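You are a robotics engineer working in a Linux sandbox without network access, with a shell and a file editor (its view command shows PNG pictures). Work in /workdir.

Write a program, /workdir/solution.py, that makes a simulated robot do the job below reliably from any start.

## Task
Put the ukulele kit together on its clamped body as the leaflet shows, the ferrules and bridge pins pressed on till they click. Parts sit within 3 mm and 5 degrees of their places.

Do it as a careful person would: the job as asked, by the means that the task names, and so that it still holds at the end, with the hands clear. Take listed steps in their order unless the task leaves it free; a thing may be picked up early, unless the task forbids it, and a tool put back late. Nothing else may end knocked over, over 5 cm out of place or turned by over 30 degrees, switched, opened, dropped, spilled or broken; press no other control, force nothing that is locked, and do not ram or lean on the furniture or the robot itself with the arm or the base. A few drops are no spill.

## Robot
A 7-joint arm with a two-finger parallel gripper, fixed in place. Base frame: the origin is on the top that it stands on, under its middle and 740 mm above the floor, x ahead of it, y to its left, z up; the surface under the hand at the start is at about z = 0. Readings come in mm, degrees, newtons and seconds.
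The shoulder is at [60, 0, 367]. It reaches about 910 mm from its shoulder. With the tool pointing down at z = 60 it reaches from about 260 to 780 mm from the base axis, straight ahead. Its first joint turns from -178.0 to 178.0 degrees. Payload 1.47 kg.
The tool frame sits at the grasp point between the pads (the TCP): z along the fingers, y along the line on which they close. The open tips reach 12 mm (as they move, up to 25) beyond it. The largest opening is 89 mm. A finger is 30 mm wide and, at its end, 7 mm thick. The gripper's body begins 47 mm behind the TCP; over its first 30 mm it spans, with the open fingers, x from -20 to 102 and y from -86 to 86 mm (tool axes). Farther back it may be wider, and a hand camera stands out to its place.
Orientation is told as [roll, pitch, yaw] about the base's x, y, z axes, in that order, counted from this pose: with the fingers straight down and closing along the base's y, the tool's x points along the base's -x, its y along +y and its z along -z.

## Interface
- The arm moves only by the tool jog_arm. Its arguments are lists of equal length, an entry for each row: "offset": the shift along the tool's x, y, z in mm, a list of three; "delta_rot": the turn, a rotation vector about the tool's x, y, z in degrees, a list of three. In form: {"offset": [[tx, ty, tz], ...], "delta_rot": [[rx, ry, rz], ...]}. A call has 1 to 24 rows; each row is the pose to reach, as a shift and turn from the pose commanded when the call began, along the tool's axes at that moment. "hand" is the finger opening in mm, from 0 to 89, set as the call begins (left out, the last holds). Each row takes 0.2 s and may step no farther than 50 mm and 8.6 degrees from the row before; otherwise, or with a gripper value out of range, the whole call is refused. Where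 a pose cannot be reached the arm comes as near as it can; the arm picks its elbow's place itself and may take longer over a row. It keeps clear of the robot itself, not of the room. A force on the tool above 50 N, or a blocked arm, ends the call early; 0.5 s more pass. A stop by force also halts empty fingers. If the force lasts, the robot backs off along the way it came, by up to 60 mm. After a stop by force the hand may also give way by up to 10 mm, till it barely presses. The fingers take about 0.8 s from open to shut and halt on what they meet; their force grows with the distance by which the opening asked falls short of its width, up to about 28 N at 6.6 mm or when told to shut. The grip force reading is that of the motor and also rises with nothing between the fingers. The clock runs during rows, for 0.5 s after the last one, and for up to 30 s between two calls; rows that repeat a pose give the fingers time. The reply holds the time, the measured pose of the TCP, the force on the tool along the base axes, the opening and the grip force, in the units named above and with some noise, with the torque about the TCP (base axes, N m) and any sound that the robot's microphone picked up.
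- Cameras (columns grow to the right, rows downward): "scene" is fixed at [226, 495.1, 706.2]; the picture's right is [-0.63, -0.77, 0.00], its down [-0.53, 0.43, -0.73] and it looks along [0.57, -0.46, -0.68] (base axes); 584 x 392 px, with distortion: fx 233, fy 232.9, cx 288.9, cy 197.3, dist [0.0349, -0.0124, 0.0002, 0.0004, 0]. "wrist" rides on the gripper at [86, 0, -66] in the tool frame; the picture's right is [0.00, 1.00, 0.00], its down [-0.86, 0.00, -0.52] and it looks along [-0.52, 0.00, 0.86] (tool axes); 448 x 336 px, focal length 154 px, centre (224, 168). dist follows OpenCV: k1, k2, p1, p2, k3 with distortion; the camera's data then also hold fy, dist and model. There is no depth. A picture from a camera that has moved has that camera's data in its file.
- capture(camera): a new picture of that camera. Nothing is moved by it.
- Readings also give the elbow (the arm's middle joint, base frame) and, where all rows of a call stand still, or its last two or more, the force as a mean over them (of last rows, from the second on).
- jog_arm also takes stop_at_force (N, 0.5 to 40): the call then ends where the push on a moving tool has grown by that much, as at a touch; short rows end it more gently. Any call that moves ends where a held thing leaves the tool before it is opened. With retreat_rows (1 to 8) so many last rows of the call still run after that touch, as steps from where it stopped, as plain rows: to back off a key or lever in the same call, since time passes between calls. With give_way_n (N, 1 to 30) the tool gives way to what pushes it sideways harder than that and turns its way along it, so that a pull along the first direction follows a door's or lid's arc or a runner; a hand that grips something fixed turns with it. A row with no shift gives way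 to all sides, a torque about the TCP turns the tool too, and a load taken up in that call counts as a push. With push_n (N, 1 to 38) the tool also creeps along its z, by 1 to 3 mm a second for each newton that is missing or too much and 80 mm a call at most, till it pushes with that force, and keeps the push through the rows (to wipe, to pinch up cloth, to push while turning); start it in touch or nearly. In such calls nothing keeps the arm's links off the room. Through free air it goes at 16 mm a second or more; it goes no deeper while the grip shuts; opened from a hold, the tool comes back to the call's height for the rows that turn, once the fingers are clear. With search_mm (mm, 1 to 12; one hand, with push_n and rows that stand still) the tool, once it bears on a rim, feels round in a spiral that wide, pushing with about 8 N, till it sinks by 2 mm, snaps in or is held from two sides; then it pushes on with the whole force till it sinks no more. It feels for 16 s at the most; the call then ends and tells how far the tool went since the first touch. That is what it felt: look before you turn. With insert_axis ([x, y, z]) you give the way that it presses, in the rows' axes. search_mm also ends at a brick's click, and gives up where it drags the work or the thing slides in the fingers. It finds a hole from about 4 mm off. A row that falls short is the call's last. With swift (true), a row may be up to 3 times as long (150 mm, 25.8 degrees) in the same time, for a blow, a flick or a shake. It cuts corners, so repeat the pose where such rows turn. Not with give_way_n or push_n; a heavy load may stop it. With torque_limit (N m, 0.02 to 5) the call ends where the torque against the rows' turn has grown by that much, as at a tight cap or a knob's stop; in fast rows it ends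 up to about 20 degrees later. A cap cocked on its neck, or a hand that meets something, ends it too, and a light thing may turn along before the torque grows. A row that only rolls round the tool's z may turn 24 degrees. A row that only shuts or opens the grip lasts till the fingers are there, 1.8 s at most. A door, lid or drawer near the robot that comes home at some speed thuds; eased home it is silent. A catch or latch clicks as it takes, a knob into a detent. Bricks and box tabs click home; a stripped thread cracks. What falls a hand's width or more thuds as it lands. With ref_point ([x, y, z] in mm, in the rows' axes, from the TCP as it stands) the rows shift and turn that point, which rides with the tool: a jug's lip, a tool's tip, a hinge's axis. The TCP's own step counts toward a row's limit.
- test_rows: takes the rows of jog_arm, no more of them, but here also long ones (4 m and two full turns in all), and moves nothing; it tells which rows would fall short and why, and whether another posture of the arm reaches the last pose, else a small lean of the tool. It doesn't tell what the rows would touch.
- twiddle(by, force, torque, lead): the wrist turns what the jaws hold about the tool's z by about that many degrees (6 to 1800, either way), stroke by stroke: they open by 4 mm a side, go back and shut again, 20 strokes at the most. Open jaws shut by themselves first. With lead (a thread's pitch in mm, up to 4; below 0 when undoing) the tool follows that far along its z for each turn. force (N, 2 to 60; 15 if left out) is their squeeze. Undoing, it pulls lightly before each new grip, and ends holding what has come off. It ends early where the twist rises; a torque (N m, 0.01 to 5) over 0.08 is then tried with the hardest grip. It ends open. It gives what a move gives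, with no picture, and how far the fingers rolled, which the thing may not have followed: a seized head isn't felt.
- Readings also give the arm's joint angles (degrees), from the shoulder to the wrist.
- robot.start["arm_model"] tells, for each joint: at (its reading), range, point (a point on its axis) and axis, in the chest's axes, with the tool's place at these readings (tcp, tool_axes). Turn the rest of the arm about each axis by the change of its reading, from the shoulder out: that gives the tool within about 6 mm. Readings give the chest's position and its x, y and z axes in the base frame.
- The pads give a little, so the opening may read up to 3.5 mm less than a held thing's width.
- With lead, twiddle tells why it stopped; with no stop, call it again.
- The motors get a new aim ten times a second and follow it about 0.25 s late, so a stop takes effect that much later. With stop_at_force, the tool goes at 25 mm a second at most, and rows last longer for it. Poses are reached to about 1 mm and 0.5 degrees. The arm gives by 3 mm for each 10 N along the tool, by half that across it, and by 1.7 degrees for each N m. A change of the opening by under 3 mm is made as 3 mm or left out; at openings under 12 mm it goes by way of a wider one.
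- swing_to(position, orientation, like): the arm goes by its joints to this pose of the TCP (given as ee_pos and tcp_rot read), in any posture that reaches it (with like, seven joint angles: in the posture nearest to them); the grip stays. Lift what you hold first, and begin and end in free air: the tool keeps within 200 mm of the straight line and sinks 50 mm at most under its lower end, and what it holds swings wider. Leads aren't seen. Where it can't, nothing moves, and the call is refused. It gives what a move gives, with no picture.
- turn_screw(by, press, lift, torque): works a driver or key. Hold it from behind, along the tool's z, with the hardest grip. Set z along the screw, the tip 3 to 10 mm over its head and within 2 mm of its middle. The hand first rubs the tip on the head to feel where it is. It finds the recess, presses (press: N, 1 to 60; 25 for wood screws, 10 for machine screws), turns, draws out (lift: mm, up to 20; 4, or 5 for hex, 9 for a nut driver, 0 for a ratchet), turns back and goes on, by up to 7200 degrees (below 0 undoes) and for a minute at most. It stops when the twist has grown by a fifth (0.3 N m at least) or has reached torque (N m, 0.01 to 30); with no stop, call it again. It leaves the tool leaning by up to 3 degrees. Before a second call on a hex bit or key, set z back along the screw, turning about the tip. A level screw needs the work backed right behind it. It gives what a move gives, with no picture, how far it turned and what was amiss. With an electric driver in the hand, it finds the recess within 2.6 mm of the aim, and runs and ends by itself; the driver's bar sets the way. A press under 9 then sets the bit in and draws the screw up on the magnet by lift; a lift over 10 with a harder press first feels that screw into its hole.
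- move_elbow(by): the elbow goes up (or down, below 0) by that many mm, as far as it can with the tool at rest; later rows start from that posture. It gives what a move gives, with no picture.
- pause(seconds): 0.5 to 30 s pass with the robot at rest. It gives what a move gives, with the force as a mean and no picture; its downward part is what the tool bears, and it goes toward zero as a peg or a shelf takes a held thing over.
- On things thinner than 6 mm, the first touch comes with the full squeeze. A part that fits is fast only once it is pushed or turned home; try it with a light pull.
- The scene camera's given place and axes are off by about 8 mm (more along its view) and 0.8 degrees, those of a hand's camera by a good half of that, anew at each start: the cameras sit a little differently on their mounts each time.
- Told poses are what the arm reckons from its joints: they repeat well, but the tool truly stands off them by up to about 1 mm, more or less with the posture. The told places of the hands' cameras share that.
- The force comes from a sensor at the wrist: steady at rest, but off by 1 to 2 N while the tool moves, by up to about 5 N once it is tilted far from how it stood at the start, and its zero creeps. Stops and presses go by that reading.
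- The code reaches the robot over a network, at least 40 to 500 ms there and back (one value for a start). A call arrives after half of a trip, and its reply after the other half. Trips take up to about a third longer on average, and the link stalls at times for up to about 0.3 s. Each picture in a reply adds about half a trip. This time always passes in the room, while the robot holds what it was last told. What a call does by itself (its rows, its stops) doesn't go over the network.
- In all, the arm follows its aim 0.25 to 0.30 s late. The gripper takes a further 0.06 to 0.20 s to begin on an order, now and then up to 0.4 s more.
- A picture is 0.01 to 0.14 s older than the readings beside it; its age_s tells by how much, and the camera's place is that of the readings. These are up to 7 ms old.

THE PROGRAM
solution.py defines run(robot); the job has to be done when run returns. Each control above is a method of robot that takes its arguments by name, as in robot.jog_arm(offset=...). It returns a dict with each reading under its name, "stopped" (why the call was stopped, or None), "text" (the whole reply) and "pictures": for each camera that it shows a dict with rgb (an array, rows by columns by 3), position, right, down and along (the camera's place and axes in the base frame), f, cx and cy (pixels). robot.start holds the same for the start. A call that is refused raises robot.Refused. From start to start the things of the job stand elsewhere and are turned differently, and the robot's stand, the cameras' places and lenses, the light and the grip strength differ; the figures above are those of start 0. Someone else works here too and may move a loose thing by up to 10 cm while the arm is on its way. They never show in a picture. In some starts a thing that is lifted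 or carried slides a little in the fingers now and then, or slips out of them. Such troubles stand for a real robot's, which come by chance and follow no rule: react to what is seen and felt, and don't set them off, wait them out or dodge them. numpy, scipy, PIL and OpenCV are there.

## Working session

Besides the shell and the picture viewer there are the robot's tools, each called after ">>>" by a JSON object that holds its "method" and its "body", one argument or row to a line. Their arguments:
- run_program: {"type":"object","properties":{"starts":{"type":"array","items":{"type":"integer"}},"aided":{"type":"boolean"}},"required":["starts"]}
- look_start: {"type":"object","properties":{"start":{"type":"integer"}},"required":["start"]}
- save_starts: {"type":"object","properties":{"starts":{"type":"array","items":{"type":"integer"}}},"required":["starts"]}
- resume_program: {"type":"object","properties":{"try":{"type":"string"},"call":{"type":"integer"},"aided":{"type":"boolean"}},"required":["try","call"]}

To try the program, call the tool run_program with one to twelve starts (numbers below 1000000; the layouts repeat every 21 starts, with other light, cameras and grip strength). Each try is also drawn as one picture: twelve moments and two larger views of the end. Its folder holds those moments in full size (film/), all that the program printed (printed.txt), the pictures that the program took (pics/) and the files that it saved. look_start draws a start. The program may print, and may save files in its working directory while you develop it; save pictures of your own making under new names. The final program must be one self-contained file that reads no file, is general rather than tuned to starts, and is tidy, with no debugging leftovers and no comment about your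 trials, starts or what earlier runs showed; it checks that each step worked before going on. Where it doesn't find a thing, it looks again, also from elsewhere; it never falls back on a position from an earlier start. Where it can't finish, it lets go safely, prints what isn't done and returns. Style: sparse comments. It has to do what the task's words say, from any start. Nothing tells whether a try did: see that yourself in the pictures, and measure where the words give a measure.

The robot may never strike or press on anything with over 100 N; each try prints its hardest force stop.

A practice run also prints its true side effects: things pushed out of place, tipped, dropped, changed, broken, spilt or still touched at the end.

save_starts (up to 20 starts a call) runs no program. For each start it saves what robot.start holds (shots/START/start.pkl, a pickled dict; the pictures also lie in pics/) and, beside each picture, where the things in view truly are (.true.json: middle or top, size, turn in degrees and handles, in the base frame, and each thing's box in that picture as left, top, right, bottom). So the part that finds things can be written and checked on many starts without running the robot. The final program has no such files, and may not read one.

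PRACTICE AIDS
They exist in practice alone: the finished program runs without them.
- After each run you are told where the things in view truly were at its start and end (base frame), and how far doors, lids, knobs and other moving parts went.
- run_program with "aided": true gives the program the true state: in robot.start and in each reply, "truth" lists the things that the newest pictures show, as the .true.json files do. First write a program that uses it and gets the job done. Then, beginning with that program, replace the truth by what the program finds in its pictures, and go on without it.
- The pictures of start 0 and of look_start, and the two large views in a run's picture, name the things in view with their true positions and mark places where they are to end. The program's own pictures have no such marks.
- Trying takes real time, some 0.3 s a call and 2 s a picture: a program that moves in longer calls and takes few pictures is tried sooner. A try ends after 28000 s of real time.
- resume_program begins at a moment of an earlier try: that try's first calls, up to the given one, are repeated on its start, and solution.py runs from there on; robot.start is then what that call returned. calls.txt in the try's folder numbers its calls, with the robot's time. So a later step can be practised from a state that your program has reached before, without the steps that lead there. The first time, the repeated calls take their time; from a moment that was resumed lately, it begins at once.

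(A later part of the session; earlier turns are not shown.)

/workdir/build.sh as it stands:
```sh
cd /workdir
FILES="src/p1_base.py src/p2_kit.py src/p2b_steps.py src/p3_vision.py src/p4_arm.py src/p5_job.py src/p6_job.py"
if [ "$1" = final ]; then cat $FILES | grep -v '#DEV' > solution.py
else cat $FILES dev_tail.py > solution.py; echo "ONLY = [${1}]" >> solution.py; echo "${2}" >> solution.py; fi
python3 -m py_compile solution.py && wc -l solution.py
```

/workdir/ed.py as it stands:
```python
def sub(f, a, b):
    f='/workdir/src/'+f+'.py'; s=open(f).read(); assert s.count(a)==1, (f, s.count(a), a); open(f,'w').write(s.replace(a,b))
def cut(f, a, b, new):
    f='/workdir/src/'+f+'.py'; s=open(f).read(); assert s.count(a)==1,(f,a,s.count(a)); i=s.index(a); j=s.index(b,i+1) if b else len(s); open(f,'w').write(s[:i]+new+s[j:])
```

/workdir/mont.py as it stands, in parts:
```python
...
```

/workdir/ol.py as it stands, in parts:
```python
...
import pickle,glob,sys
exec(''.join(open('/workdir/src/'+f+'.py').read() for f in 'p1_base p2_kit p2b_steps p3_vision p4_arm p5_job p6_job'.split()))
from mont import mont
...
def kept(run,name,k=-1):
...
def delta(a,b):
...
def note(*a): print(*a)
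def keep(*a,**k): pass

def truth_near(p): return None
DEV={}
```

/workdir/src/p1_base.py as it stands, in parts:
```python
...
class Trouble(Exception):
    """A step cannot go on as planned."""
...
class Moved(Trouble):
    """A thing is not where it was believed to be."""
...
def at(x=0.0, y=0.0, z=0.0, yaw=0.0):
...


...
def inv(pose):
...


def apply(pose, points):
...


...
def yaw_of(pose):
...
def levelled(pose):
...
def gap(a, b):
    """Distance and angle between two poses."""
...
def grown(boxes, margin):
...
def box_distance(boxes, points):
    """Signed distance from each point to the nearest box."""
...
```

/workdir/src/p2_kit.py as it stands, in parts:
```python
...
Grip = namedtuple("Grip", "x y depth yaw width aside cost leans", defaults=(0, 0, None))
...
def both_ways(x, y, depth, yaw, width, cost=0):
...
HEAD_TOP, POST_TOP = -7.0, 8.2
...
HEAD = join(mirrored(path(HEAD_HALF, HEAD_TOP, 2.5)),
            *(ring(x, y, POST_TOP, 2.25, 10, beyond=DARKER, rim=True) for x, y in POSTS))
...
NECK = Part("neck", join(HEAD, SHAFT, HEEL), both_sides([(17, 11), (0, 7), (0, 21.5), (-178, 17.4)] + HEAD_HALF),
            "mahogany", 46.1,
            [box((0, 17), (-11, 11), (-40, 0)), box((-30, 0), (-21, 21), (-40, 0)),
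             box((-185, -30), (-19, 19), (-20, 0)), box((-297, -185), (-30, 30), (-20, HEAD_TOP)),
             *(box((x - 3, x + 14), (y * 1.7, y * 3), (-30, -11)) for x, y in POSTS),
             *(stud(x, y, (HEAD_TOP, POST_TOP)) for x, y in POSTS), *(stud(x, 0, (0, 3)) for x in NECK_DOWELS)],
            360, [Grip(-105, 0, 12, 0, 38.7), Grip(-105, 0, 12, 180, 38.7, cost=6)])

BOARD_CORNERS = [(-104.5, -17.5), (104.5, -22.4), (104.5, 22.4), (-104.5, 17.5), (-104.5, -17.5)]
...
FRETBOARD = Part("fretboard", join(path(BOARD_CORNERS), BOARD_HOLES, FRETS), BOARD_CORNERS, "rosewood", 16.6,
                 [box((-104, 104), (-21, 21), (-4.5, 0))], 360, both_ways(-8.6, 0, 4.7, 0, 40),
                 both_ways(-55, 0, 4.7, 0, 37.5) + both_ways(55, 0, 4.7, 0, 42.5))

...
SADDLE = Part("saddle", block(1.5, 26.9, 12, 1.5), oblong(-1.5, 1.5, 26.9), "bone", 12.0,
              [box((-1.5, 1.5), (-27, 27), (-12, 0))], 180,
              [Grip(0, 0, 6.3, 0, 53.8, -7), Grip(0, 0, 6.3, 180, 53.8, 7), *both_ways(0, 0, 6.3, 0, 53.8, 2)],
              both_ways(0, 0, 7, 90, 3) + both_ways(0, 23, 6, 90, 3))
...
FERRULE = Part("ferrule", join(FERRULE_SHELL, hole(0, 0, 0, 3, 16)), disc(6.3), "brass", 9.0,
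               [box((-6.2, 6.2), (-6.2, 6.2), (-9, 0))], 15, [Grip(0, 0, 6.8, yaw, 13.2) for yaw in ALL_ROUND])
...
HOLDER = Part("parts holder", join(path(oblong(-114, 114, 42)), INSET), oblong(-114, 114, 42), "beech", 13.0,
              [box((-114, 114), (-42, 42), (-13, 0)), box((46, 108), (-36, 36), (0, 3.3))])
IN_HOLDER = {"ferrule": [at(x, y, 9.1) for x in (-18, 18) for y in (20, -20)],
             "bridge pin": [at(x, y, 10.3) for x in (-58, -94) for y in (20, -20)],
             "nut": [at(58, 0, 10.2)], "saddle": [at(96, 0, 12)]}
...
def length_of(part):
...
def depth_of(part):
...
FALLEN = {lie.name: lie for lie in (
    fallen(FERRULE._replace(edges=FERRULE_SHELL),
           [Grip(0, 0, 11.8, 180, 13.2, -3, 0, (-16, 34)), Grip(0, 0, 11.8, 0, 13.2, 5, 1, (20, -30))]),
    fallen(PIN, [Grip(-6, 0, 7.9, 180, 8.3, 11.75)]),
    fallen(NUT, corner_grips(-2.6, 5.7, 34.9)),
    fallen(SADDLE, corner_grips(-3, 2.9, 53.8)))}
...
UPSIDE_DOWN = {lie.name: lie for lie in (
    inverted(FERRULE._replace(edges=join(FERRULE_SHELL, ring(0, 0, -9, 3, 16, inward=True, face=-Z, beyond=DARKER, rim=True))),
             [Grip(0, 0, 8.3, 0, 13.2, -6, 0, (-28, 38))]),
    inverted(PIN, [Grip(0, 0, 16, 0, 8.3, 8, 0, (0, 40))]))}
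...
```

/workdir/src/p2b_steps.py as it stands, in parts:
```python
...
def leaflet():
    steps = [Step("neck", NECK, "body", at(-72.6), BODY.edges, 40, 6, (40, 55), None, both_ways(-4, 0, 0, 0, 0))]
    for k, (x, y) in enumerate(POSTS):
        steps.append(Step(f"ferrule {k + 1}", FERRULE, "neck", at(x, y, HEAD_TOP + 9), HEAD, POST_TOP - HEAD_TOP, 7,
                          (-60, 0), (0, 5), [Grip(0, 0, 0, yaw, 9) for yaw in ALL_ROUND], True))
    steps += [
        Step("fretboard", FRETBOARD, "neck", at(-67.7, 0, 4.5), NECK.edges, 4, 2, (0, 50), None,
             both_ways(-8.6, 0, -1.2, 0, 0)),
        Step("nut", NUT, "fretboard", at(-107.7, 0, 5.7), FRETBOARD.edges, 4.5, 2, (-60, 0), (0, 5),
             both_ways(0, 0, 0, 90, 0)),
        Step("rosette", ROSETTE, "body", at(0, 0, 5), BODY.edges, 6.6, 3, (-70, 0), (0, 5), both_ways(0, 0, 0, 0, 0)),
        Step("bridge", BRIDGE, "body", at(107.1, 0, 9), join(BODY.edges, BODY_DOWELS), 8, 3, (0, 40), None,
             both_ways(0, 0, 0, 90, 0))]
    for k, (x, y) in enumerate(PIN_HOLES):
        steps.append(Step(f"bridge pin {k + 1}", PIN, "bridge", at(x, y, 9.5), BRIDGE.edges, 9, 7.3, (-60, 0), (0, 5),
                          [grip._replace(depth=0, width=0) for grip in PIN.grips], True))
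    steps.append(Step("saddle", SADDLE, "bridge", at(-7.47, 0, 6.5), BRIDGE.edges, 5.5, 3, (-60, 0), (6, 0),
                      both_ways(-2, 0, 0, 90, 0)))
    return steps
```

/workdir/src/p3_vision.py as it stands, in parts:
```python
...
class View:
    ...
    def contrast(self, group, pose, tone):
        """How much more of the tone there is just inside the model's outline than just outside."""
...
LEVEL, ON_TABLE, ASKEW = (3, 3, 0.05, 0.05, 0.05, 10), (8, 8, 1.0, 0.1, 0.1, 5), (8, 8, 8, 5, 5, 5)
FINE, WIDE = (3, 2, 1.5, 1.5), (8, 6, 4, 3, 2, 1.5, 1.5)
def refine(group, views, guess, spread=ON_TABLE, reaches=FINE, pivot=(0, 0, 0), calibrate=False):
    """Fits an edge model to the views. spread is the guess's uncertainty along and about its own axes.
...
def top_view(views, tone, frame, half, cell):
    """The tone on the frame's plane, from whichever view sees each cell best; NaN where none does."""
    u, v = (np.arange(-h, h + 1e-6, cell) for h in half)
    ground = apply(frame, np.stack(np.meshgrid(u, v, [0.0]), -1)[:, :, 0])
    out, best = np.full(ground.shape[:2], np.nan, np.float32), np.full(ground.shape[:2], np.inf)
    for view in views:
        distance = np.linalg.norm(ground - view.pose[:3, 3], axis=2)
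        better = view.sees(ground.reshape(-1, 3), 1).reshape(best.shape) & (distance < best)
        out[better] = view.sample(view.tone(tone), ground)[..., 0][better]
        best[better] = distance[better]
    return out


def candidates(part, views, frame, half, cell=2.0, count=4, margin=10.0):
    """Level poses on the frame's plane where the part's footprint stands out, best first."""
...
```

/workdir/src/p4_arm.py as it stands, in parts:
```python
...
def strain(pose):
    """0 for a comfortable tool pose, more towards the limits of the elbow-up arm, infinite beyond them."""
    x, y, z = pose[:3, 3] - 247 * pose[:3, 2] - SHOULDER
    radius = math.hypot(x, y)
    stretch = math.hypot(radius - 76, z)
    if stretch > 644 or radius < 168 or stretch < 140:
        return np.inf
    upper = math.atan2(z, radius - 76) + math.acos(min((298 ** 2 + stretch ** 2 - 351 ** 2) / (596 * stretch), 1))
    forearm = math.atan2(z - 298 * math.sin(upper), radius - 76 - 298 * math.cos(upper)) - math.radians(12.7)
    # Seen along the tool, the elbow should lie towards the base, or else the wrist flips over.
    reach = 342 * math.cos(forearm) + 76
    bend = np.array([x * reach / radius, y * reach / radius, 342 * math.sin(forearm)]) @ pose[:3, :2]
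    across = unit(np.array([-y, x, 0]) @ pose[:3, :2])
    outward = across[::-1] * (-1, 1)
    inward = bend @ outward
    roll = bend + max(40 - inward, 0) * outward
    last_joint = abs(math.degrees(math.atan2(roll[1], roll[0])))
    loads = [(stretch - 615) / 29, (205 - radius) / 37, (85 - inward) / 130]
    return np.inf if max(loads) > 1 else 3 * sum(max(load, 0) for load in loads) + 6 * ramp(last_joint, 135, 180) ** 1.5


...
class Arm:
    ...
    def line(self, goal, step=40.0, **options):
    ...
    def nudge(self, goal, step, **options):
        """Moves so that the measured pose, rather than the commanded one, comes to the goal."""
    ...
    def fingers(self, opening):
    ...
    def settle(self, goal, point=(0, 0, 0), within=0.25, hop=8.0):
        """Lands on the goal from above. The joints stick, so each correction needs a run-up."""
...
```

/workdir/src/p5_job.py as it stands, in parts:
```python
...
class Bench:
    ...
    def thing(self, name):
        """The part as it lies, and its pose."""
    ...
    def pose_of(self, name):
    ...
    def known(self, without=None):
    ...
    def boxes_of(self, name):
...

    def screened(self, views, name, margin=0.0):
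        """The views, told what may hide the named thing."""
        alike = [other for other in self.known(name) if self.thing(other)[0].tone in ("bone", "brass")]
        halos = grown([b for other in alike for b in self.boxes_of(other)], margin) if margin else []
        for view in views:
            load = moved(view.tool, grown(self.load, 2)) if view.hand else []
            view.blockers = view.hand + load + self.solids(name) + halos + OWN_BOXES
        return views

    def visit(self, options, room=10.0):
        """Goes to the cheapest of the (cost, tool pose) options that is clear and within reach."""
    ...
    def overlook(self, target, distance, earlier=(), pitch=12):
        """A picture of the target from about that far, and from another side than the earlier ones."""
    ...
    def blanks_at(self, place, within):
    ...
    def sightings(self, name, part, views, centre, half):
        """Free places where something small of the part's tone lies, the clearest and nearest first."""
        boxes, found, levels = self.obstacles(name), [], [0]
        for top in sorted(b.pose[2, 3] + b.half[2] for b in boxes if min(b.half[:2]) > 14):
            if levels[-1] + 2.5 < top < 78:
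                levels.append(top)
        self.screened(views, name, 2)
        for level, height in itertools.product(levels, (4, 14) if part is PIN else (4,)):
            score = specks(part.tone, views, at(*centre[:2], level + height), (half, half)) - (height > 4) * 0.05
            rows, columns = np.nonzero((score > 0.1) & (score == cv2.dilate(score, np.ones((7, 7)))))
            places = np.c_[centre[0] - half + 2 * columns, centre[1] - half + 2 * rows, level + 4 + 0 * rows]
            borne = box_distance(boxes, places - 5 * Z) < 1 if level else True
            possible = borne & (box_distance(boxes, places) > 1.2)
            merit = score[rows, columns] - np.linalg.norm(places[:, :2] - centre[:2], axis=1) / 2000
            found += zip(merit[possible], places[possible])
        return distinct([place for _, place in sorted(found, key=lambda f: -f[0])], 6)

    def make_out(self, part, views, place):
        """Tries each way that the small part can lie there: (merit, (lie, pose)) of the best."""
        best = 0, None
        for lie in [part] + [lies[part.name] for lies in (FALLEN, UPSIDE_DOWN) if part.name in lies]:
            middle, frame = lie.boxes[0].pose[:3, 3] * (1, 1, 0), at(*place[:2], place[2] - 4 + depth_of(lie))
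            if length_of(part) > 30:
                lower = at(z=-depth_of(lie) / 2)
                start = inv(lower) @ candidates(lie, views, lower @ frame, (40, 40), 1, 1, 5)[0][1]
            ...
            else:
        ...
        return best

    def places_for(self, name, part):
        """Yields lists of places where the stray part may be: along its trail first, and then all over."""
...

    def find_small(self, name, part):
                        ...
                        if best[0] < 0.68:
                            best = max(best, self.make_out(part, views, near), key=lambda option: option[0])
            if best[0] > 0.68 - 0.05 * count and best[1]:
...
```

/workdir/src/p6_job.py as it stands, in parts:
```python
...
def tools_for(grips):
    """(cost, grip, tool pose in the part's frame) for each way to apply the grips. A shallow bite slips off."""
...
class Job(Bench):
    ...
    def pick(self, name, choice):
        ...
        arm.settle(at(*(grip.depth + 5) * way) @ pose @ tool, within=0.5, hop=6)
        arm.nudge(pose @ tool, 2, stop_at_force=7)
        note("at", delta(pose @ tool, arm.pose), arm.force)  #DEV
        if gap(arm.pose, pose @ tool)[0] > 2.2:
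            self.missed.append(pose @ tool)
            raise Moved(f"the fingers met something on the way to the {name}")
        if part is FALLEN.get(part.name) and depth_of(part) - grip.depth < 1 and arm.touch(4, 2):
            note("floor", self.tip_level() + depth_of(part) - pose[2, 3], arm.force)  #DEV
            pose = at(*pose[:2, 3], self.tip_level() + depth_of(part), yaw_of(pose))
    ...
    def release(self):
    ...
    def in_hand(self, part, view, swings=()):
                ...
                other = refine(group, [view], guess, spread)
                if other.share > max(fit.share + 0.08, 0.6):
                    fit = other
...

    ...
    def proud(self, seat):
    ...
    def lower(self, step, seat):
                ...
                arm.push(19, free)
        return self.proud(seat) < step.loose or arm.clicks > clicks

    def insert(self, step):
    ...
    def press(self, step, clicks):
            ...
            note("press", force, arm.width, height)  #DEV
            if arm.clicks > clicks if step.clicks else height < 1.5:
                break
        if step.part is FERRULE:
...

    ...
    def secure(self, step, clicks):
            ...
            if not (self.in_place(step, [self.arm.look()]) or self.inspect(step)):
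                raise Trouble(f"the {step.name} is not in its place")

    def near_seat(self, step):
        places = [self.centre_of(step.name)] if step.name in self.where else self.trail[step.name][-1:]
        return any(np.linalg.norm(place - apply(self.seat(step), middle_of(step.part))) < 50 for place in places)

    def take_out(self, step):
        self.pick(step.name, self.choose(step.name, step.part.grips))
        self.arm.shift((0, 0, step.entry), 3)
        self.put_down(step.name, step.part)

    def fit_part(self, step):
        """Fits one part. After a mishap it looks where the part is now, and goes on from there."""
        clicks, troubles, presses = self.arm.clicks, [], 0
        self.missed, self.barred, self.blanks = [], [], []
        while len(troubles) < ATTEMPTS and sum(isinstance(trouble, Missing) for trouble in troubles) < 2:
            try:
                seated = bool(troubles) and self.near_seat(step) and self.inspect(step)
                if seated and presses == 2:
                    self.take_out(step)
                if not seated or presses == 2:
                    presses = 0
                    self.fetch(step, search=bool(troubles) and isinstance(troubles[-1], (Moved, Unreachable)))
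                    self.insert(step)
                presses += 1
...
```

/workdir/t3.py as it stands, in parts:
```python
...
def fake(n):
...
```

```bash
cd /workdir; cat > e1.py <<'E'
from ed import *
sub('p6_job', 'if other.share > max(fit.share + 0.08, 0.6):', 'if other.share > max(fit.share + (0.2 if length < 30 and not swung else 0.08), 0.6):')
sub('p6_job', '''        return self.proud(seat) < step.loose or arm.clicks > clicks
''', '''        astray = np.hypot(*(arm.pose @ self.held - seat)[:2, 3]) > 2.6
        return self.proud(seat) < step.loose and not astray or arm.clicks > clicks
''')
sub('p6_job', '''            if arm.clicks > clicks if step.clicks else height < 1.5:
                break''', '''            if (arm.clicks > clicks or height < -3) if step.clicks else height < 1.5:
                break''')
sub('p6_job', '''        arm.nudge(pose @ tool, 2, stop_at_force=7)
        note("at", delta(pose @ tool, arm.pose), arm.force)  #DEV
        if gap(arm.pose, pose @ tool)[0] > 2.2:
            self.missed.append(pose @ tool)
''', '''        arm.nudge(pose @ tool, 2, stop_at_force=7)
        if arm.pose[2, 3] > (pose @ tool)[2, 3] + 0.35 and not arm.reading["stopped"]:
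            arm.nudge(pose @ tool, 0.5, stop_at_force=5)
        note("at", delta(pose @ tool, arm.pose), arm.force)  #DEV
        if gap(arm.pose, pose @ tool)[0] > 2.2:
            (self.missed if arm.reading["stopped"] else self.barred).append(pose @ tool)
''')
sub('p6_job', 'raise Moved(f"the fingers met something on the way to the {name}")', 'raise Moved(f"the fingers could not get down to the {name}")')
sub('p6_job', '''                raise Trouble(f"the {step.name} is not in its place")
''', '''                raise Trouble(f"the {step.name} is not in its place")
        if step.part is NECK:
            self.true_up(step)

    def true_up(self, step):
        """The dovetail has some play. Measures where the head lies, and draws the neck into line."""
        arm, seat, head = self.arm, self.seat(step), np.array([-243, 0, HEAD_TOP])
        for again in (True, True, False):
            views = self.screened(self.overlook(apply(seat, head), 150), step.name)
            fits = [refine(HEAD, views, seat @ at(y=y), (1.5, 2, 0.7, 0.1, 0.1, 0.5), pivot=head) for y in (0, -3, 3) if views]
            fit = max(fits, key=lambda other: other.share, default=None)
            if fit is None or fit.share < 0.6:
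                return
            aside = apply(inv(seat) @ fit.pose, head)[1]
            note("head", fit.share, fit.count, delta(seat @ at(*head), fit.pose @ at(*head)))  #DEV
            self.where[step.name] = NECK, seat @ at(yaw=np.degrees(aside / head[0]))
            if abs(aside) < TRUE or not again:
                return
            arm.fingers(50)
            if self.visit([(cost, at(z=24) @ seat @ tool) for cost, _, tool in tools_for(NECK.spare)], 5):
                arm.settle(at(z=-24) @ arm.aim)
                arm.fingers(0)
                self.release()
'''.replace('TRUE','DEV.get("true", 1.3)'))
sub('p2_kit', "360, [Grip(-105, 0, 12, 0, 38.7), Grip(-105, 0, 12, 180, 38.7, cost=6)])", "360, [Grip(-105, 0, 12, 0, 38.7), Grip(-105, 0, 12, 180, 38.7, cost=6)])\nNECK_PINCH = both_ways(-160, 0, 10, 0, 35.6)")
sub('p6_job', 'tools_for(NECK.spare)', 'tools_for(NECK_PINCH)')
sub('p2_kit', '''both_ways(-8.6, 0, 4.7, 0, 40),
                 both_ways(-55, 0, 4.7, 0, 37.5) + both_ways(55, 0, 4.7, 0, 42.5))''', '''both_ways(-8.6, 0, 5.1, 0, 40),
                 both_ways(-55, 0, 5.1, 0, 37.5) + both_ways(55, 0, 5.1, 0, 42.5))''')
sub('p2b_steps', 'NECK.edges, 4, 2, (0, 50)', 'NECK.edges, 4, 2.2, (0, 50)')
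sub('p2b_steps', 'FRETBOARD.edges, 4.5, 2,', 'FRETBOARD.edges, 4.5, 2.8,')
sub('p2b_steps', 'BODY.edges, 6.6, 3,', 'BODY.edges, 6.6, 5,')
sub('p2b_steps', 'BRIDGE.edges, 5.5, 3,', 'BRIDGE.edges, 5.5, 3.7,')
sub('p4_arm', 'if stretch > 644 or', 'if stretch > 637 or')
sub('p4_arm', '(stretch - 615) / 29', '(stretch - 610) / 27')
cut('p5_job', '    def screened(self, views, name, margin=0.0):', '        for view in views:\n            load', '''    def lookalikes(self, name):
        return [b for other in self.known(name) if self.thing(other)[0].name in FALLEN for b in self.boxes_of(other)]

    def screened(self, views, name, margin=0.0):
        """The views, told what may hide the named thing."""
        halos = grown(self.lookalikes(name), margin) if margin else []
''')
sub('p5_job', 'possible = borne & (box_distance(boxes, places) > 1.2)', 'possible = borne & (box_distance(boxes + grown(self.lookalikes(name), 1.5), places) > 1.2)')
cut('p5_job', '    def make_out(self, part, views, place):', '    def places_for(', '''    def ways_to_lie(self, part, views, place):
        """Yields (lie, rough pose) for each way that the small part can lie at the place."""
        for slot in IN_HOLDER[part.name] if HOLDER.name in self.where else ():
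            pose = self.pose_of(HOLDER.name) @ slot
            if np.hypot(*(pose[:2, 3] - place[:2])) < 6 + length_of(part) / 2:
                yield part, pose
        for lie in [part] + [lies[part.name] for lies in (FALLEN, UPSIDE_DOWN) if part.name in lies]:
            middle, frame = lie.boxes[0].pose[:3, 3] * (1, 1, 0), at(*place[:2], place[2] - 4 + depth_of(lie))
            if length_of(part) > 30:
                lower = at(z=-depth_of(lie) / 2)
                start = inv(lower) @ candidates(lie, views, lower @ frame, (40, 40), 1, 1, 5)[0][1]
                yield from ((lie, start @ at(*middle, yaw) @ at(*-middle)) for yaw in (0, -6, 6))
            else:
                yield from ((lie, frame @ at(yaw=yaw) @ at(*-middle)) for yaw in range(0, lie.symmetry, 20))

    def make_out(self, name, part, views, place):
        """Fits the small part at the place: (merit, (lie, pose)) of the best way for it to lie."""
        best, others = (0, None), self.lookalikes(name)
        for _ in range(2):
            start = place
            for lie, guess in self.ways_to_lie(part, views, start):
                middle = lie.boxes[0].pose[:3, 3]
                fit = refine(lie.edges, views, guess, LEVEL, (4,) + FINE, middle * (1, 1, 0))
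                centre = apply(fit.pose, middle)
                contrasts = np.array([view.contrast(lie.edges, fit.pose, lie.tone) for view in views])
                if (contrasts > 0.18).sum() > 1 and box_distance(others, centre[None])[0] > 2:
                    merit = (fit.share + fit.close + np.nanmean(contrasts)) / 3 - 0.04 * self.blanks_at(centre, 12)
                    if DEV.get("verbose"): note("      ", lie is part, lie is UPSIDE_DOWN.get(part.name), round(yaw_of(fit.pose)), round(merit, 2), round(fit.share, 2), round(fit.close, 2), contrasts)  #DEV
                    if merit > best[0]:
                        best, place = (merit, (lie, levelled(fit.pose))), np.r_[centre[:2], place[2]]
            if not 0.4 < best[0] < 0.72 or np.linalg.norm(place - start) < 1.5:
                break
        note("make out", place, best[0], best[1] and (best[1][0] is part, best[1][0] is UPSIDE_DOWN.get(part.name), best[1][1][:3, 3], round(yaw_of(best[1][1]))), truth_near(place)); keep("small" + part.name, views, place=start, truth=truth_near(place))  #DEV
        return best

''')
sub('p5_job', 'self.make_out(part, views, near)', 'self.make_out(name, part, views, near)')
E
python3 e1.py; cat t3.py | head -30; cat > t2.py <<'E'
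from ol import *
from t3 import fake
j=fake(12)
for k in range(0,2):
    d=kept('028_start54','smallferrule',k); print(j.make_out('ferrule 1',FERRULE,d['views'],d['place'])[0])
j.where[HOLDER.name]=HOLDER,at(76.89,-302.09,13.15,-33.5)
for k in range(0,4):
    d=kept('028_start54','smallsaddle',k); print(j.make_out('saddle',SADDLE,d['views'],d['place'])[0])
E
python3 t2.py; timeout 500 python3 t5.py 2>&1 | sed -n '12,15p'
```

```text
from ol import *
class R: pass
def fake(n):
    r=R(); r.start=pickle.load(open(f'shots/{n}/start.pkl','rb')); j=Job(r)
    J=pickle.load(open('jig0.pkl','rb'))[n]; j.note_body(at(J[0],J[1],65.7,J[2])); return j
if __name__=='__main__':
  j=fake(3)
  for run,n,p in (('019_start3','smallsaddle',SADDLE),('019_start3','smallbridgepin1',PIN),('019_start8','smallbridgepin2',PIN)):
    d=kept(run,n,0); j.make_out(p,d['views'],d['place'])
  for run,n,p in [('016_start3',f'lieferrule{k}',FERRULE) for k in (1,2,3,4)]+[('016_start8',f'lieferrule{k}',FERRULE) for k in (1,2)]+[('016_start3','lienut',NUT),('016_start3','liesaddle',SADDLE)]:
    d=kept(run,n); print(d['truth']['centre'],d['truth']['tilt'],end=' '); j.make_out(p,d['views'][1:4] if len(d['views'])>2 else d['views'],np.r_[d['truth']['centre'][:2],4]+(1,1,0))
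  print('false ones')
  for f in sorted(glob.glob('runs/019_start3/k*_smallbridgepin1.pkl'))[1:14]:
    k=sorted(glob.glob('runs/019_start3/k*_smallbridgepin1.pkl')).index(f); d=kept('019_start3','smallbridgepin1',k); j.make_out(PIN,d['views'],d['place'])

make out [465.23  -1.51   4.  ] 0.7547872987660494 (False, True, array([465.23,  -1.51,   9.  ]), -1) None
0.7547872987660494
make out [ 318.2  -104.08   69.8 ] 0.27362345257168447 (False, False, array([ 318.2 , -104.08,   78.29]), 144) None
0.27362345257168447
make out [ 156.01 -356.37   20.45] 0.9726523394285965 (True, False, array([ 156.01, -356.37,   25.15]), -35) None
0.9726523394285965
make out [ 156.01 -356.37   20.45] 0.9726523394285965 (True, False, array([ 156.01, -356.37,   25.15]), -35) None
0.9726523394285965
make out [ 159.94 -352.38   20.45] 0.957444679417066 (True, False, array([ 159.94, -352.38,   25.15]), -34) None
0.957444679417066
make out [ 159.9  -352.67   20.45] 0.9533685129760897 (True, False, array([ 159.9 , -352.67,   25.15]), -34) None
0.9533685129760897
11  6.0  1.6  1.7  2.4  2.5  0.1 14.2/7.4 10.7/7.8  1.0  0.8  0.8  0.2  0.3 inf/20.9
12  0.5  0.5  0.0  0.1  0.0  0.1  0.4  0.0  0.0  0.9  0.4  1.4  0.7  0.3
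13  0.1  0.0  1.9  0.0  2.1  1.4  1.9  2.6 26.3/17.6  0.0  1.4  0.0  1.4  4.2
14  0.1  0.0  2.2  0.0  2.0  1.9  0.5  2.6 inf/inf  0.1  1.5  0.8  2.9  0.3
```

```bash
cd /workdir; sed -i 's/j.make_out(p,/j.make_out("x",p,/g; s/j.make_out(PIN,/j.make_out("x",PIN,/' t3.py; sh build.sh '' 'ATTEMPTS=5; DEV["short"]=1; DEV["true"]=0.6'
```

```text
2109 solution.py
```

>>> {"method": "run_program", "body": {
  "starts": [60,61,63,67,68,69,70,71,79,95,97,98]
}}

```text
start 60: the program ran to its end; ended at 1424 s after 829 calls; force stops 0; side effects: none; picture: runs/029_start60/film.png
truly, at the start (base frame, mm): ukulele neck middle [654.0, 97.0, 31.0], turned -132.0 degrees; fretboard middle [306.0, 157.0, 15.0], turned -146.0 degrees; bridge middle [443.0, 266.0, 5.0], turned -39.0 degrees; carved rosette middle [613.0, 278.0, 6.0], turned -144.0 degrees; bone nut middle [131.0, -388.0, 18.0], turned -70.0 degrees; bone saddle middle [144.0, -424.0, 19.0], turned -70.0 degrees; neck rest middle [652.0, 95.0, 14.0], turned -132.0 degrees; leaflet middle [589.0, -241.0, 133.0], turned -141.0 degrees
truly, at the end (base frame, mm): ukulele neck middle [454.0, 58.0, 51.0], turned -135.0 degrees; fretboard middle [403.0, 7.0, 69.0], turned -135.0 degrees; bridge middle [226.0, -169.0, 71.0], turned -135.0 degrees; carved rosette middle [303.0, -93.0, 65.0], turned 164.0 degrees; bone nut middle [480.0, 83.0, 71.0], turned -135.0 degrees; bone saddle middle [232.0, -164.0, 76.0], turned -135.0 degrees; bridge pin middle [217.0, -169.0, 76.0], turned 165.0 degrees; brass ferrule middle [554.0, 133.0, 64.0], turned -60.0 degrees; bridge pin middle [207.0, -159.0, 76.0], turned -90.0 degrees; brass ferrule middle [530.0, 157.0, 64.0], turned -60.0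 degrees; bridge pin middle [236.0, -189.0, 77.0], turned -135.0 degrees; brass ferrule middle [524.0, 103.0, 64.0], turned -67.0 degrees; bridge pin middle [227.0, -179.0, 76.0], turned -121.0 degrees; parts holder middle [112.0, -333.0, 8.0], turned -161.0 degrees; leaflet middle [589.0, -241.0, 133.0], turned -141.0 degrees; fretboard rest middle [308.0, 158.0, 6.0], turned -146.0 degrees
The ukulele is put together.

start 61: the program ran to its end; ended at 1254 s after 881 calls; force stops 0; side effects: none; picture: runs/029_start61/film.png
truly, at the start (base frame, mm): ukulele neck middle [395.0, 390.0, 31.0], turned -93.0 degrees; fretboard middle [174.0, 249.0, 15.0], turned -95.0 degrees; bridge middle [62.0, 357.0, 5.0], turned 29.0 degrees; carved rosette middle [204.0, 477.0, 6.0], turned -110.0 degrees; bone nut middle [280.0, -274.0, 18.0], turned -23.0 degrees; bone saddle middle [315.0, -289.0, 19.0], turned -23.0 degrees; mug middle [620.0, -390.0, 48.0], turned 0.0 degrees; parts holder middle [226.0, -251.0, 8.0], turned -113.0 degrees
truly, at the end (base frame, mm): ukulele neck middle [281.0, 261.0, 51.0], turned -90.0 degrees; fretboard middle [281.0, 189.0, 69.0], turned -90.0 degrees; bridge middle [280.0, -59.0, 71.0], turned -90.0 degrees; carved rosette middle [280.0, 48.0, 65.0], turned 180.0 degrees; bone nut middle [281.0, 297.0, 71.0], turned -90.0 degrees; bone saddle middle [280.0, -51.0, 76.0], turned -90.0 degrees; bridge pin middle [273.0, -66.0, 76.0], turned -60.0 degrees; bridge pin middle [259.0, -66.0, 76.0], turned 0.0 degrees; bridge pin middle [301.0, -66.0, 76.0], turned -119.0 degrees; bridge pin middle [287.0, -66.0, 77.0], turned -60.0 degrees; parts holder middle [226.0, -251.0, 8.0], turned -113.0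 degrees; fretboard rest middle [174.0, 250.0, 6.0], turned -95.0 degrees
The ukulele is put together.

start 63: the program ran to its end; ended at 1190 s after 845 calls; force stops 0; side effects: none; picture: runs/029_start63/film.png
truly, at the start (base frame, mm): ukulele neck middle [593.0, 31.0, 31.0], turned -135.0 degrees; fretboard middle [272.0, 150.0, 15.0], turned -111.0 degrees; bridge middle [432.0, 358.0, 5.0], turned -69.0 degrees; carved rosette middle [611.0, 213.0, 6.0], turned -114.0 degrees; bone nut middle [224.0, -408.0, 18.0], turned -59.0 degrees; bone saddle middle [244.0, -441.0, 19.0], turned -59.0 degrees; brass ferrule middle [202.0, -333.0, 18.0], turned -149.0 degrees; brass ferrule middle [168.0, -354.0, 18.0], turned -149.0 degrees; brass ferrule middle [220.0, -364.0, 18.0], turned -149.0 degrees; brass ferrule middle [186.0, -385.0, 18.0], turned -149.0 degrees; leaflet middle [582.0, -235.0, 133.0], turned -130.0 degrees; parts holder middle [194.0, -359.0, 8.0], turned -149.0 degrees
truly, at the end (base frame, mm): ukulele neck middle [452.0, 57.0, 51.0], turned -135.0 degrees; fretboard middle [401.0, 6.0, 69.0], turned -135.0 degrees; bridge middle [227.0, -169.0, 71.0], turned -135.0 degrees; carved rosette middle [303.0, -93.0, 65.0], turned -135.0 degrees; bone saddle middle [232.0, -164.0, 76.0], turned -135.0 degrees; bridge pin middle [217.0, -169.0, 77.0], turned -120.0 degrees; bridge pin middle [207.0, -159.0, 77.0], turned -120.0 degrees; bridge pin middle [237.0, -189.0, 76.0], turned -135.0 degrees; bridge pin middle [227.0, -179.0, 77.0], turned -121.0 degrees; parts holder middle [194.0, -359.0, 8.0], turned -149.0 degrees; leaflet middle [582.0, -235.0, 133.0], turned -130.0 degrees; fretboard rest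 middle [273.0, 151.0, 6.0], turned -111.0 degrees
The ukulele is put together.

start 67: the program ran to its end; ended at 1231 s after 851 calls; force stops 0; side effects: none; picture: runs/029_start67/film.png
truly, at the start (base frame, mm): ukulele neck middle [383.0, 503.0, 31.0], turned -84.0 degrees; fretboard middle [143.0, 348.0, 15.0], turned -82.0 degrees; bridge middle [97.0, 521.0, 5.0], turned 7.0 degrees; carved rosette middle [247.0, 640.0, 6.0], turned -76.0 degrees; bone nut middle [382.0, -131.0, 18.0], turned 18.0 degrees; bone saddle middle [419.0, -119.0, 19.0], turned 18.0 degrees; bridge pin middle [232.0, -158.0, 14.0], turned -72.0 degrees; brass ferrule middle [304.0, -135.0, 18.0], turned -72.0 degrees; bridge pin middle [244.0, -196.0, 14.0], turned -72.0 degrees; brass ferrule middle [316.0, -173.0, 18.0], turned -72.0 degrees; bridge pin middle [266.0, -147.0, 14.0], turned -72.0 degrees; brass ferrule middle [338.0, -124.0, 18.0], turned -72.0 degrees; bridge pin middle [278.0, -185.0, 14.0], turned -72.0 degrees; brass ferrule middle [350.0, -162.0, 18.0], turned -72.0 degrees; leaflet middle [587.0, 186.0, 133.0], turned -98.0 degrees; parts holder middle [327.0, -149.0, 8.0], turned -72.0 degrees
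truly, at the end (base frame, mm): ukulele neck middle [279.0, 360.0, 51.0], turned -90.0 degrees; fretboard middle [279.0, 288.0, 69.0], turned -90.0 degrees; bridge middle [280.0, 41.0, 71.0], turned -90.0 degrees; carved rosette middle [280.0, 148.0, 65.0], turned -120.0 degrees; bone nut middle [279.0, 396.0, 71.0], turned -90.0 degrees; bone saddle middle [280.0, 49.0, 76.0], turned -90.0 degrees; bridge pin middle [273.0, 34.0, 76.0], turned 15.0 degrees; brass ferrule middle [296.0, 484.0, 64.0], turned 8.0 degrees; bridge pin middle [259.0, 34.0, 76.0], turned -16.0 degrees; bridge pin middle [301.0, 34.0, 77.0], turned -15.0 degrees; bridge pin middle [287.0, 34.0, 76.0], turned -15.0 degrees; parts holder middle [328.0, -149.0, 8.0], turned -72.0 degrees; leaflet middle [587.0, 186.0, 133.0], turned -98.0 degrees; fretboard rest middle [143.0, 349.0, 6.0], turned -82.0 degrees
The ukulele is put together.

start 68: the program ran to its end; ended at 1223 s after 847 calls; force stops 0; side effects: none; picture: runs/029_start68/film.png
truly, at the start (base frame, mm): ukulele neck middle [646.0, -381.0, 31.0], turned 178.0 degrees; fretboard middle [472.0, -101.0, 15.0], turned 172.0 degrees; bridge middle [718.0, -85.0, 5.0], turned -53.0 degrees; carved rosette middle [670.0, -182.0, 6.0], turned -151.0 degrees; bone nut middle [69.0, -389.0, 18.0], turned -89.0 degrees; bone saddle middle [70.0, -427.0, 19.0], turned -89.0 degrees; brass ferrule middle [89.0, -313.0, 18.0], turned -179.0 degrees; brass ferrule middle [49.0, -313.0, 18.0], turned -179.0 degrees; brass ferrule middle [89.0, -349.0, 18.0], turned -179.0 degrees; brass ferrule middle [49.0, -349.0, 18.0], turned -179.0 degrees; fretboard rest middle [473.0, -101.0, 6.0], turned 172.0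 degrees
truly, at the end (base frame, mm): ukulele neck middle [561.0, -280.0, 51.0], turned -180.0 degrees; fretboard middle [489.0, -280.0, 69.0], turned -180.0 degrees; bridge middle [240.0, -280.0, 71.0], turned 180.0 degrees; carved rosette middle [348.0, -280.0, 65.0], turned 150.0 degrees; bone nut middle [597.0, -279.0, 71.0], turned -180.0 degrees; bone saddle middle [248.0, -280.0, 76.0], turned 180.0 degrees; bridge pin middle [234.0, -273.0, 77.0], turned -91.0 degrees; bridge pin middle [234.0, -259.0, 76.0], turned -30.0 degrees; brass ferrule middle [685.0, -262.0, 64.0], turned -112.0 degrees; bridge pin middle [234.0, -301.0, 76.0], turned -150.0 degrees; bridge pin middle [234.0, -287.0, 76.0], turned -135.0 degrees; brass ferrule middle [643.0, -262.0, 64.0], turned -109.0 degrees; parts holder middle [69.0, -331.0, 8.0], turned -179.0 degrees; fretboard rest middle [473.0, -101.0, 6.0], turned 172.0 degrees; leaflet middle [490.0, -561.0, 133.0], turned 178.0 degrees
ferrule 3 - it slipped out of the fingers
The ukulele is put together.

start 69: the program ran to its end; ended at 1291 s after 895 calls; force stops 0; side effects: none; picture: runs/029_start69/film.png
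truly, at the start (base frame, mm): ukulele neck middle [371.0, 512.0, 31.0], turned -88.0 degrees; fretboard middle [183.0, 358.0, 15.0], turned -86.0 degrees; bridge middle [96.0, 535.0, 5.0], turned 16.0 degrees; carved rosette middle [196.0, 582.0, 6.0], turned -104.0 degrees; bone nut middle [450.0, -109.0, 18.0], turned 3.0 degrees; bone saddle middle [488.0, -108.0, 19.0], turned 3.0 degrees; brass ferrule middle [373.0, -93.0, 18.0], turned -87.0 degrees; brass ferrule middle [375.0, -133.0, 18.0], turned -87.0 degrees; brass ferrule middle [411.0, -131.0, 18.0], turned -87.0 degrees; parts holder middle [392.0, -112.0, 8.0], turned -87.0 degrees; mug middle [620.0, -290.0, 48.0], turned 0.0 degrees
truly, at the end (base frame, mm): ukulele neck middle [280.0, 360.0, 51.0], turned -90.0 degrees; fretboard middle [280.0, 288.0, 69.0], turned -90.0 degrees; bridge middle [280.0, 41.0, 71.0], turned -90.0 degrees; carved rosette middle [280.0, 148.0, 65.0], turned -150.0 degrees; bone nut middle [279.0, 395.0, 71.0], turned -90.0 degrees; bone saddle middle [281.0, 48.0, 76.0], turned -91.0 degrees; bridge pin middle [273.0, 34.0, 77.0], turned -46.0 degrees; bridge pin middle [259.0, 34.0, 77.0], turned -46.0 degrees; brass ferrule middle [263.0, 484.0, 64.0], turned 8.0 degrees; bridge pin middle [301.0, 34.0, 77.0], turned -60.0 degrees; bridge pin middle [287.0, 34.0, 77.0], turned -45.0 degrees; brass ferrule middle [263.0, 442.0, 64.0], turned -6.0 degrees; parts holder middle [393.0, -112.0, 8.0], turned -88.0 degrees; fretboard rest middle [183.0, 359.0, 6.0], turned -86.0 degrees; leaflet middle [571.0, 322.0, 133.0], turned -92.0 degrees
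ferrule 3 - it slipped out of the fingers
The ukulele is put together.

start 70: the program ran to its end; ended at 1458 s after 823 calls; force stops 0; side effects: none; picture: runs/029_start70/film.png
truly, at the start (base frame, mm): ukulele neck middle [411.0, 487.0, 31.0], turned -88.0 degrees; fretboard middle [96.0, 330.0, 15.0], turned -87.0 degrees; bridge middle [183.0, 613.0, 5.0], turned 3.0 degrees; carved rosette middle [265.0, 643.0, 6.0], turned -73.0 degrees; bone nut middle [374.0, -156.0, 18.0], turned -18.0 degrees; bone saddle middle [411.0, -167.0, 19.0], turned -18.0 degrees; brass ferrule middle [308.0, -113.0, 18.0], turned -108.0 degrees; brass ferrule middle [296.0, -151.0, 18.0], turned -108.0 degrees; brass ferrule middle [342.0, -124.0, 18.0], turned -108.0 degrees; brass ferrule middle [330.0, -162.0, 18.0], turned -108.0 degrees; leaflet middle [592.0, 198.0, 133.0], turned -92.0 degrees; parts holder middle [319.0, -138.0, 8.0], turned -108.0 degrees; mug middle [620.0, -290.0, 48.0], turned 0.0 degrees
truly, at the end (base frame, mm): ukulele neck middle [281.0, 361.0, 51.0], turned -90.0 degrees; fretboard middle [281.0, 289.0, 69.0], turned -90.0 degrees; bridge middle [280.0, 41.0, 71.0], turned -90.0 degrees; carved rosette middle [280.0, 148.0, 65.0], turned -120.0 degrees; bone nut middle [281.0, 397.0, 71.0], turned -90.0 degrees; bone saddle middle [280.0, 49.0, 76.0], turned -90.0 degrees; bridge pin middle [273.0, 34.0, 76.0], turned -75.0 degrees; bridge pin middle [259.0, 34.0, 77.0], turned -61.0 degrees; bridge pin middle [301.0, 34.0, 76.0], turned 15.0 degrees; bridge pin middle [287.0, 34.0, 77.0], turned -30.0 degrees; parts holder middle [319.0, -138.0, 8.0], turned -108.0 degrees; leaflet middle [592.0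, 198.0, 133.0], turned -92.0 degrees; fretboard rest middle [96.0, 331.0, 6.0], turned -87.0 degrees
The ukulele is put together.

start 71: the program ran to its end; ended at 1794 s after 1052 calls; force stops 0; side effects: none; picture: runs/029_start71/film.png
truly, at the start (base frame, mm): ukulele neck middle [395.0, 526.0, 31.0], turned -92.0 degrees; fretboard middle [127.0, 379.0, 15.0], turned -94.0 degrees; bridge middle [143.0, 561.0, 5.0], turned -30.0 degrees; carved rosette middle [230.0, 633.0, 6.0], turned -124.0 degrees; bone nut middle [454.0, -109.0, 18.0], turned -4.0 degrees; bone saddle middle [492.0, -111.0, 19.0], turned -4.0 degrees; brass ferrule middle [380.0, -83.0, 18.0], turned -94.0 degrees; brass ferrule middle [377.0, -123.0, 18.0], turned -94.0 degrees; brass ferrule middle [415.0, -86.0, 18.0], turned -94.0 degrees; brass ferrule middle [413.0, -126.0, 18.0], turned -94.0 degrees; leaflet middle [595.0, 332.0, 133.0], turned -95.0 degrees; neck rest middle [395.0, 523.0, 14.0], turned -92.0 degrees
truly, at the end (base frame, mm): ukulele neck middle [278.0, 360.0, 51.0], turned -90.0 degrees; fretboard middle [279.0, 288.0, 69.0], turned -90.0 degrees; bridge middle [280.0, 41.0, 71.0], turned -90.0 degrees; carved rosette middle [281.0, 148.0, 65.0], turned -151.0 degrees; bone nut middle [279.0, 396.0, 71.0], turned -90.0 degrees; bone saddle middle [280.0, 48.0, 76.0], turned -90.0 degrees; brass ferrule middle [261.0, 442.0, 64.0], turned -15.0 degrees; parts holder middle [396.0, -105.0, 8.0], turned -94.0 degrees; fretboard rest middle [127.0, 380.0, 6.0], turned -94.0 degrees
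ferrule 1 - the parts holder is not where it was
rosette - the rosette is not where it was
saddle - the fingers did not get hold of the saddle
The ukulele is put together.

start 79: the program ran to its end; ended at 613 s after 345 calls; force stops 0; side effects: none; picture: runs/029_start79/film.png
truly, at the start (base frame, mm): ukulele neck middle [647.0, -385.0, 31.0], turned -176.0 degrees; fretboard middle [495.0, -94.0, 15.0], turned -177.0 degrees; bridge middle [733.0, -53.0, 5.0], turned -57.0 degrees; carved rosette middle [682.0, -167.0, 6.0], turned 174.0 degrees; bone nut middle [91.0, -433.0, 18.0], turned -66.0 degrees; bone saddle middle [106.0, -468.0, 19.0], turned -66.0 degrees; brass ferrule middle [78.0, -356.0, 18.0], turned -156.0 degrees; brass ferrule middle [42.0, -372.0, 18.0], turned -156.0 degrees; brass ferrule middle [93.0, -389.0, 18.0], turned -156.0 degrees; brass ferrule middle [56.0, -405.0, 18.0], turned -156.0 degrees; fretboard rest middle [497.0, -94.0, 6.0], turned -177.0 degrees
truly, at the end (base frame, mm): ukulele neck middle [566.0, -66.0, 18.0], turned -119.0 degrees; fretboard middle [495.0, -94.0, 14.0], turned -177.0 degrees; bridge middle [733.0, -53.0, 5.0], turned -57.0 degrees; carved rosette middle [682.0, -167.0, 6.0], turned 174.0 degrees; bone nut middle [91.0, -433.0, 18.0], turned -66.0 degrees; bone saddle middle [106.0, -468.0, 19.0], turned -66.0 degrees; brass ferrule middle [78.0, -356.0, 18.0], turned -156.0 degrees; brass ferrule middle [42.0, -372.0, 18.0], turned -156.0 degrees; brass ferrule middle [93.0, -389.0, 18.0], turned -156.0 degrees; brass ferrule middle [56.0, -405.0, 18.0], turned -156.0 degrees; fretboard rest middle [497.0, -94.0, 6.0], turned -177.0 degrees; neck rest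 middle [644.0, -385.0, 14.0], turned -176.0 degrees
neck - the neck would not go in
neck - the neck is not where it was
neck - the neck is not where it was
neck - the neck is not where it was
neck - the neck is not where it was
Stopped: the neck is not where it was.
Not done: neck, ferrule 1, ferrule 2, ferrule 3, ferrule 4, fretboard, nut, rosette, bridge, bridge pin 1, bridge pin 2, bridge pin 3, bridge pin 4, saddle.

start 95: the program ran to its end; ended at 1367 s after 961 calls; force stops 0; side effects: none; picture: runs/029_start95/film.png
truly, at the start (base frame, mm): ukulele neck middle [465.0, -474.0, 31.0], turned 133.0 degrees; fretboard middle [531.0, -153.0, 15.0], turned 128.0 degrees; bridge middle [688.0, -286.0, 5.0], turned -99.0 degrees; carved rosette middle [727.0, -451.0, 6.0], turned 117.0 degrees; bone nut middle [180.0, 68.0, 18.0], turned -137.0 degrees; bone saddle middle [152.0, 42.0, 19.0], turned -137.0 degrees; bridge pin middle [304.0, 157.0, 14.0], turned 133.0 degrees; brass ferrule middle [249.0, 105.0, 18.0], turned 133.0 degrees; bridge pin middle [277.0, 186.0, 14.0], turned 133.0 degrees; bridge pin middle [278.0, 132.0, 14.0], turned 133.0 degrees; bridge pin middle [251.0, 161.0, 14.0], turned 133.0 degrees; leaflet middle [200.0, -485.0, 133.0], turned 138.0 degrees; neck rest middle [463.0, -472.0, 14.0], turned 133.0 degrees
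truly, at the end (base frame, mm): ukulele neck middle [483.0, -311.0, 51.0], turned 135.0 degrees; fretboard middle [431.0, -261.0, 69.0], turned 136.0 degrees; bridge middle [255.0, -85.0, 71.0], turned 135.0 degrees; carved rosette middle [331.0, -161.0, 65.0], turned -43.0 degrees; bone nut middle [508.0, -336.0, 71.0], turned 136.0 degrees; bone saddle middle [260.0, -91.0, 76.0], turned 135.0 degrees; bridge pin middle [255.0, -76.0, 76.0], turned 75.0 degrees; bridge pin middle [265.0, -66.0, 77.0], turned 76.0 degrees; bridge pin middle [235.0, -96.0, 76.0], turned 75.0 degrees; bridge pin middle [245.0, -86.0, 77.0], turned 75.0 degrees; parts holder middle [223.0, 108.0, 8.0], turned 133.0 degrees; fretboard rest middle [532.0, -154.0, 6.0], turned 128.0 degrees; leaflet middle [200.0, -485.0, 133.0], turned 138.0 degrees
The ukulele is put together.

start 97: the program ran to its end; ended at 2201 s after 1491 calls; force stops 0; side effects: none; picture: runs/029_start97/film.png
truly, at the start (base frame, mm): ukulele neck middle [383.0, -38.0, 31.0], turned -94.0 degrees; fretboard middle [97.0, -241.0, 15.0], turned -88.0 degrees; bridge middle [172.0, -10.0, 5.0], turned -21.0 degrees; carved rosette middle [248.0, 72.0, 6.0], turned -95.0 degrees; bone nut middle [294.0, -665.0, 18.0], turned 9.0 degrees; bone saddle middle [332.0, -659.0, 19.0], turned 9.0 degrees; brass ferrule middle [216.0, -658.0, 18.0], turned -81.0 degrees; brass ferrule middle [222.0, -697.0, 18.0], turned -81.0 degrees; brass ferrule middle [251.0, -652.0, 18.0], turned -81.0 degrees; brass ferrule middle [258.0, -691.0, 18.0], turned -81.0 degrees; leaflet middle [572.0, -270.0, 133.0], turned -94.0 degrees; neck rest middle [383.0, -40.0, 14.0], turned -94.0 degrees
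truly, at the end (base frame, mm): ukulele neck middle [278.0, -189.0, 51.0], turned -89.0 degrees; fretboard middle [279.0, -261.0, 69.0], turned -89.0 degrees; bridge middle [281.0, -510.0, 71.0], turned -90.0 degrees; carved rosette middle [280.0, -402.0, 65.0], turned 150.0 degrees; bone nut middle [277.0, -153.0, 71.0], turned 91.0 degrees; bone saddle middle [332.0, -659.0, 19.0], turned 9.0 degrees; bridge pin middle [141.0, -670.0, 14.0], turned -81.0 degrees; bridge pin middle [147.0, -709.0, 14.0], turned -81.0 degrees; bridge pin middle [343.0, -515.0, 70.0], turned -87.0 degrees; brass ferrule middle [294.0, -107.0, 64.0], turned -36.0 degrees; bridge pin middle [183.0, -704.0, 14.0], turned -81.0 degrees; parts holder middle [237.0, -674.0, 8.0], turned -81.0 degrees; leaflet middle [572.0, -270.0, 133.0], turned -94.0 degrees; fretboard rest middle [97.0, -240.0, 6.0], turned -88.0 degrees
ferrule 1 - it slipped out of the fingers
ferrule 1 - the fingers could not get down to the ferrule 1
ferrule 1 - the fingers could not get down to the ferrule 1
ferrule 3 - the ferrule 3 is not in the holder
bridge - it slipped out of the fingers
bridge pin 1 - the bridge pin 1 did not click
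bridge pin 1 - the bridge pin 1 did not click
bridge pin 1 - the bridge pin 1 did not click
bridge pin 1 - the bridge pin 1 did not click
bridge pin 1 - it slipped out of the fingers
Stopped: it slipped out of the fingers.
Not done: bridge pin 1, bridge pin 2, bridge pin 3, bridge pin 4, saddle.

start 98: the program ran to its end; ended at 1691 s after 949 calls; force stops 0; side effects: none; picture: runs/029_start98/film.png
truly, at the start (base frame, mm): ukulele neck middle [376.0, 31.0, 31.0], turned -91.0 degrees; fretboard middle [140.0, -222.0, 15.0], turned -92.0 degrees; bridge middle [201.0, 14.0, 5.0], turned 1.0 degrees; carved rosette middle [217.0, 125.0, 6.0], turned -117.0 degrees; bone nut middle [282.0, -621.0, 18.0], turned 38.0 degrees; bone saddle middle [312.0, -598.0, 19.0], turned 38.0 degrees; brass ferrule middle [210.0, -651.0, 18.0], turned -52.0 degrees; brass ferrule middle [234.0, -683.0, 18.0], turned -52.0 degrees; brass ferrule middle [238.0, -629.0, 18.0], turned -52.0 degrees; brass ferrule middle [263.0, -661.0, 18.0], turned -52.0 degrees
truly, at the end (base frame, mm): ukulele neck middle [281.0, -140.0, 51.0], turned -90.0 degrees; fretboard middle [280.0, -212.0, 69.0], turned -90.0 degrees; bridge middle [99.0, -475.0, 5.0], turned -88.0 degrees; carved rosette middle [280.0, -354.0, 69.0], turned 122.0 degrees; bone nut middle [281.0, -105.0, 71.0], turned 89.0 degrees; bone saddle middle [312.0, -598.0, 19.0], turned 38.0 degrees; brass ferrule middle [299.0, -17.0, 64.0], turned 6.0 degrees; brass ferrule middle [265.0, -16.0, 64.0], turned -52.0 degrees; brass ferrule middle [299.0, -59.0, 64.0], turned 9.0 degrees; brass ferrule middle [265.0, -58.0, 64.0], turned 71.0 degrees; leaflet middle [580.0, -194.0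, 133.0], turned -95.0 degrees; fretboard rest middle [140.0, -220.0, 6.0], turned -92.0 degrees; parts holder middle [236.0, -656.0, 8.0], turned -52.0 degrees
neck - it slipped out of the fingers
fretboard - the fretboard does not sit flush
fretboard - the fretboard does not sit flush
fretboard - the fretboard does not sit flush
rosette - the rosette does not sit flush
rosette - the rosette is not where it was
rosette - the rosette was not found
rosette - the rosette was not found
Stopped: the rosette was not found.
Not done: rosette, bridge, bridge pin 1, bridge pin 2, bridge pin 3, bridge pin 4, saddle.
```

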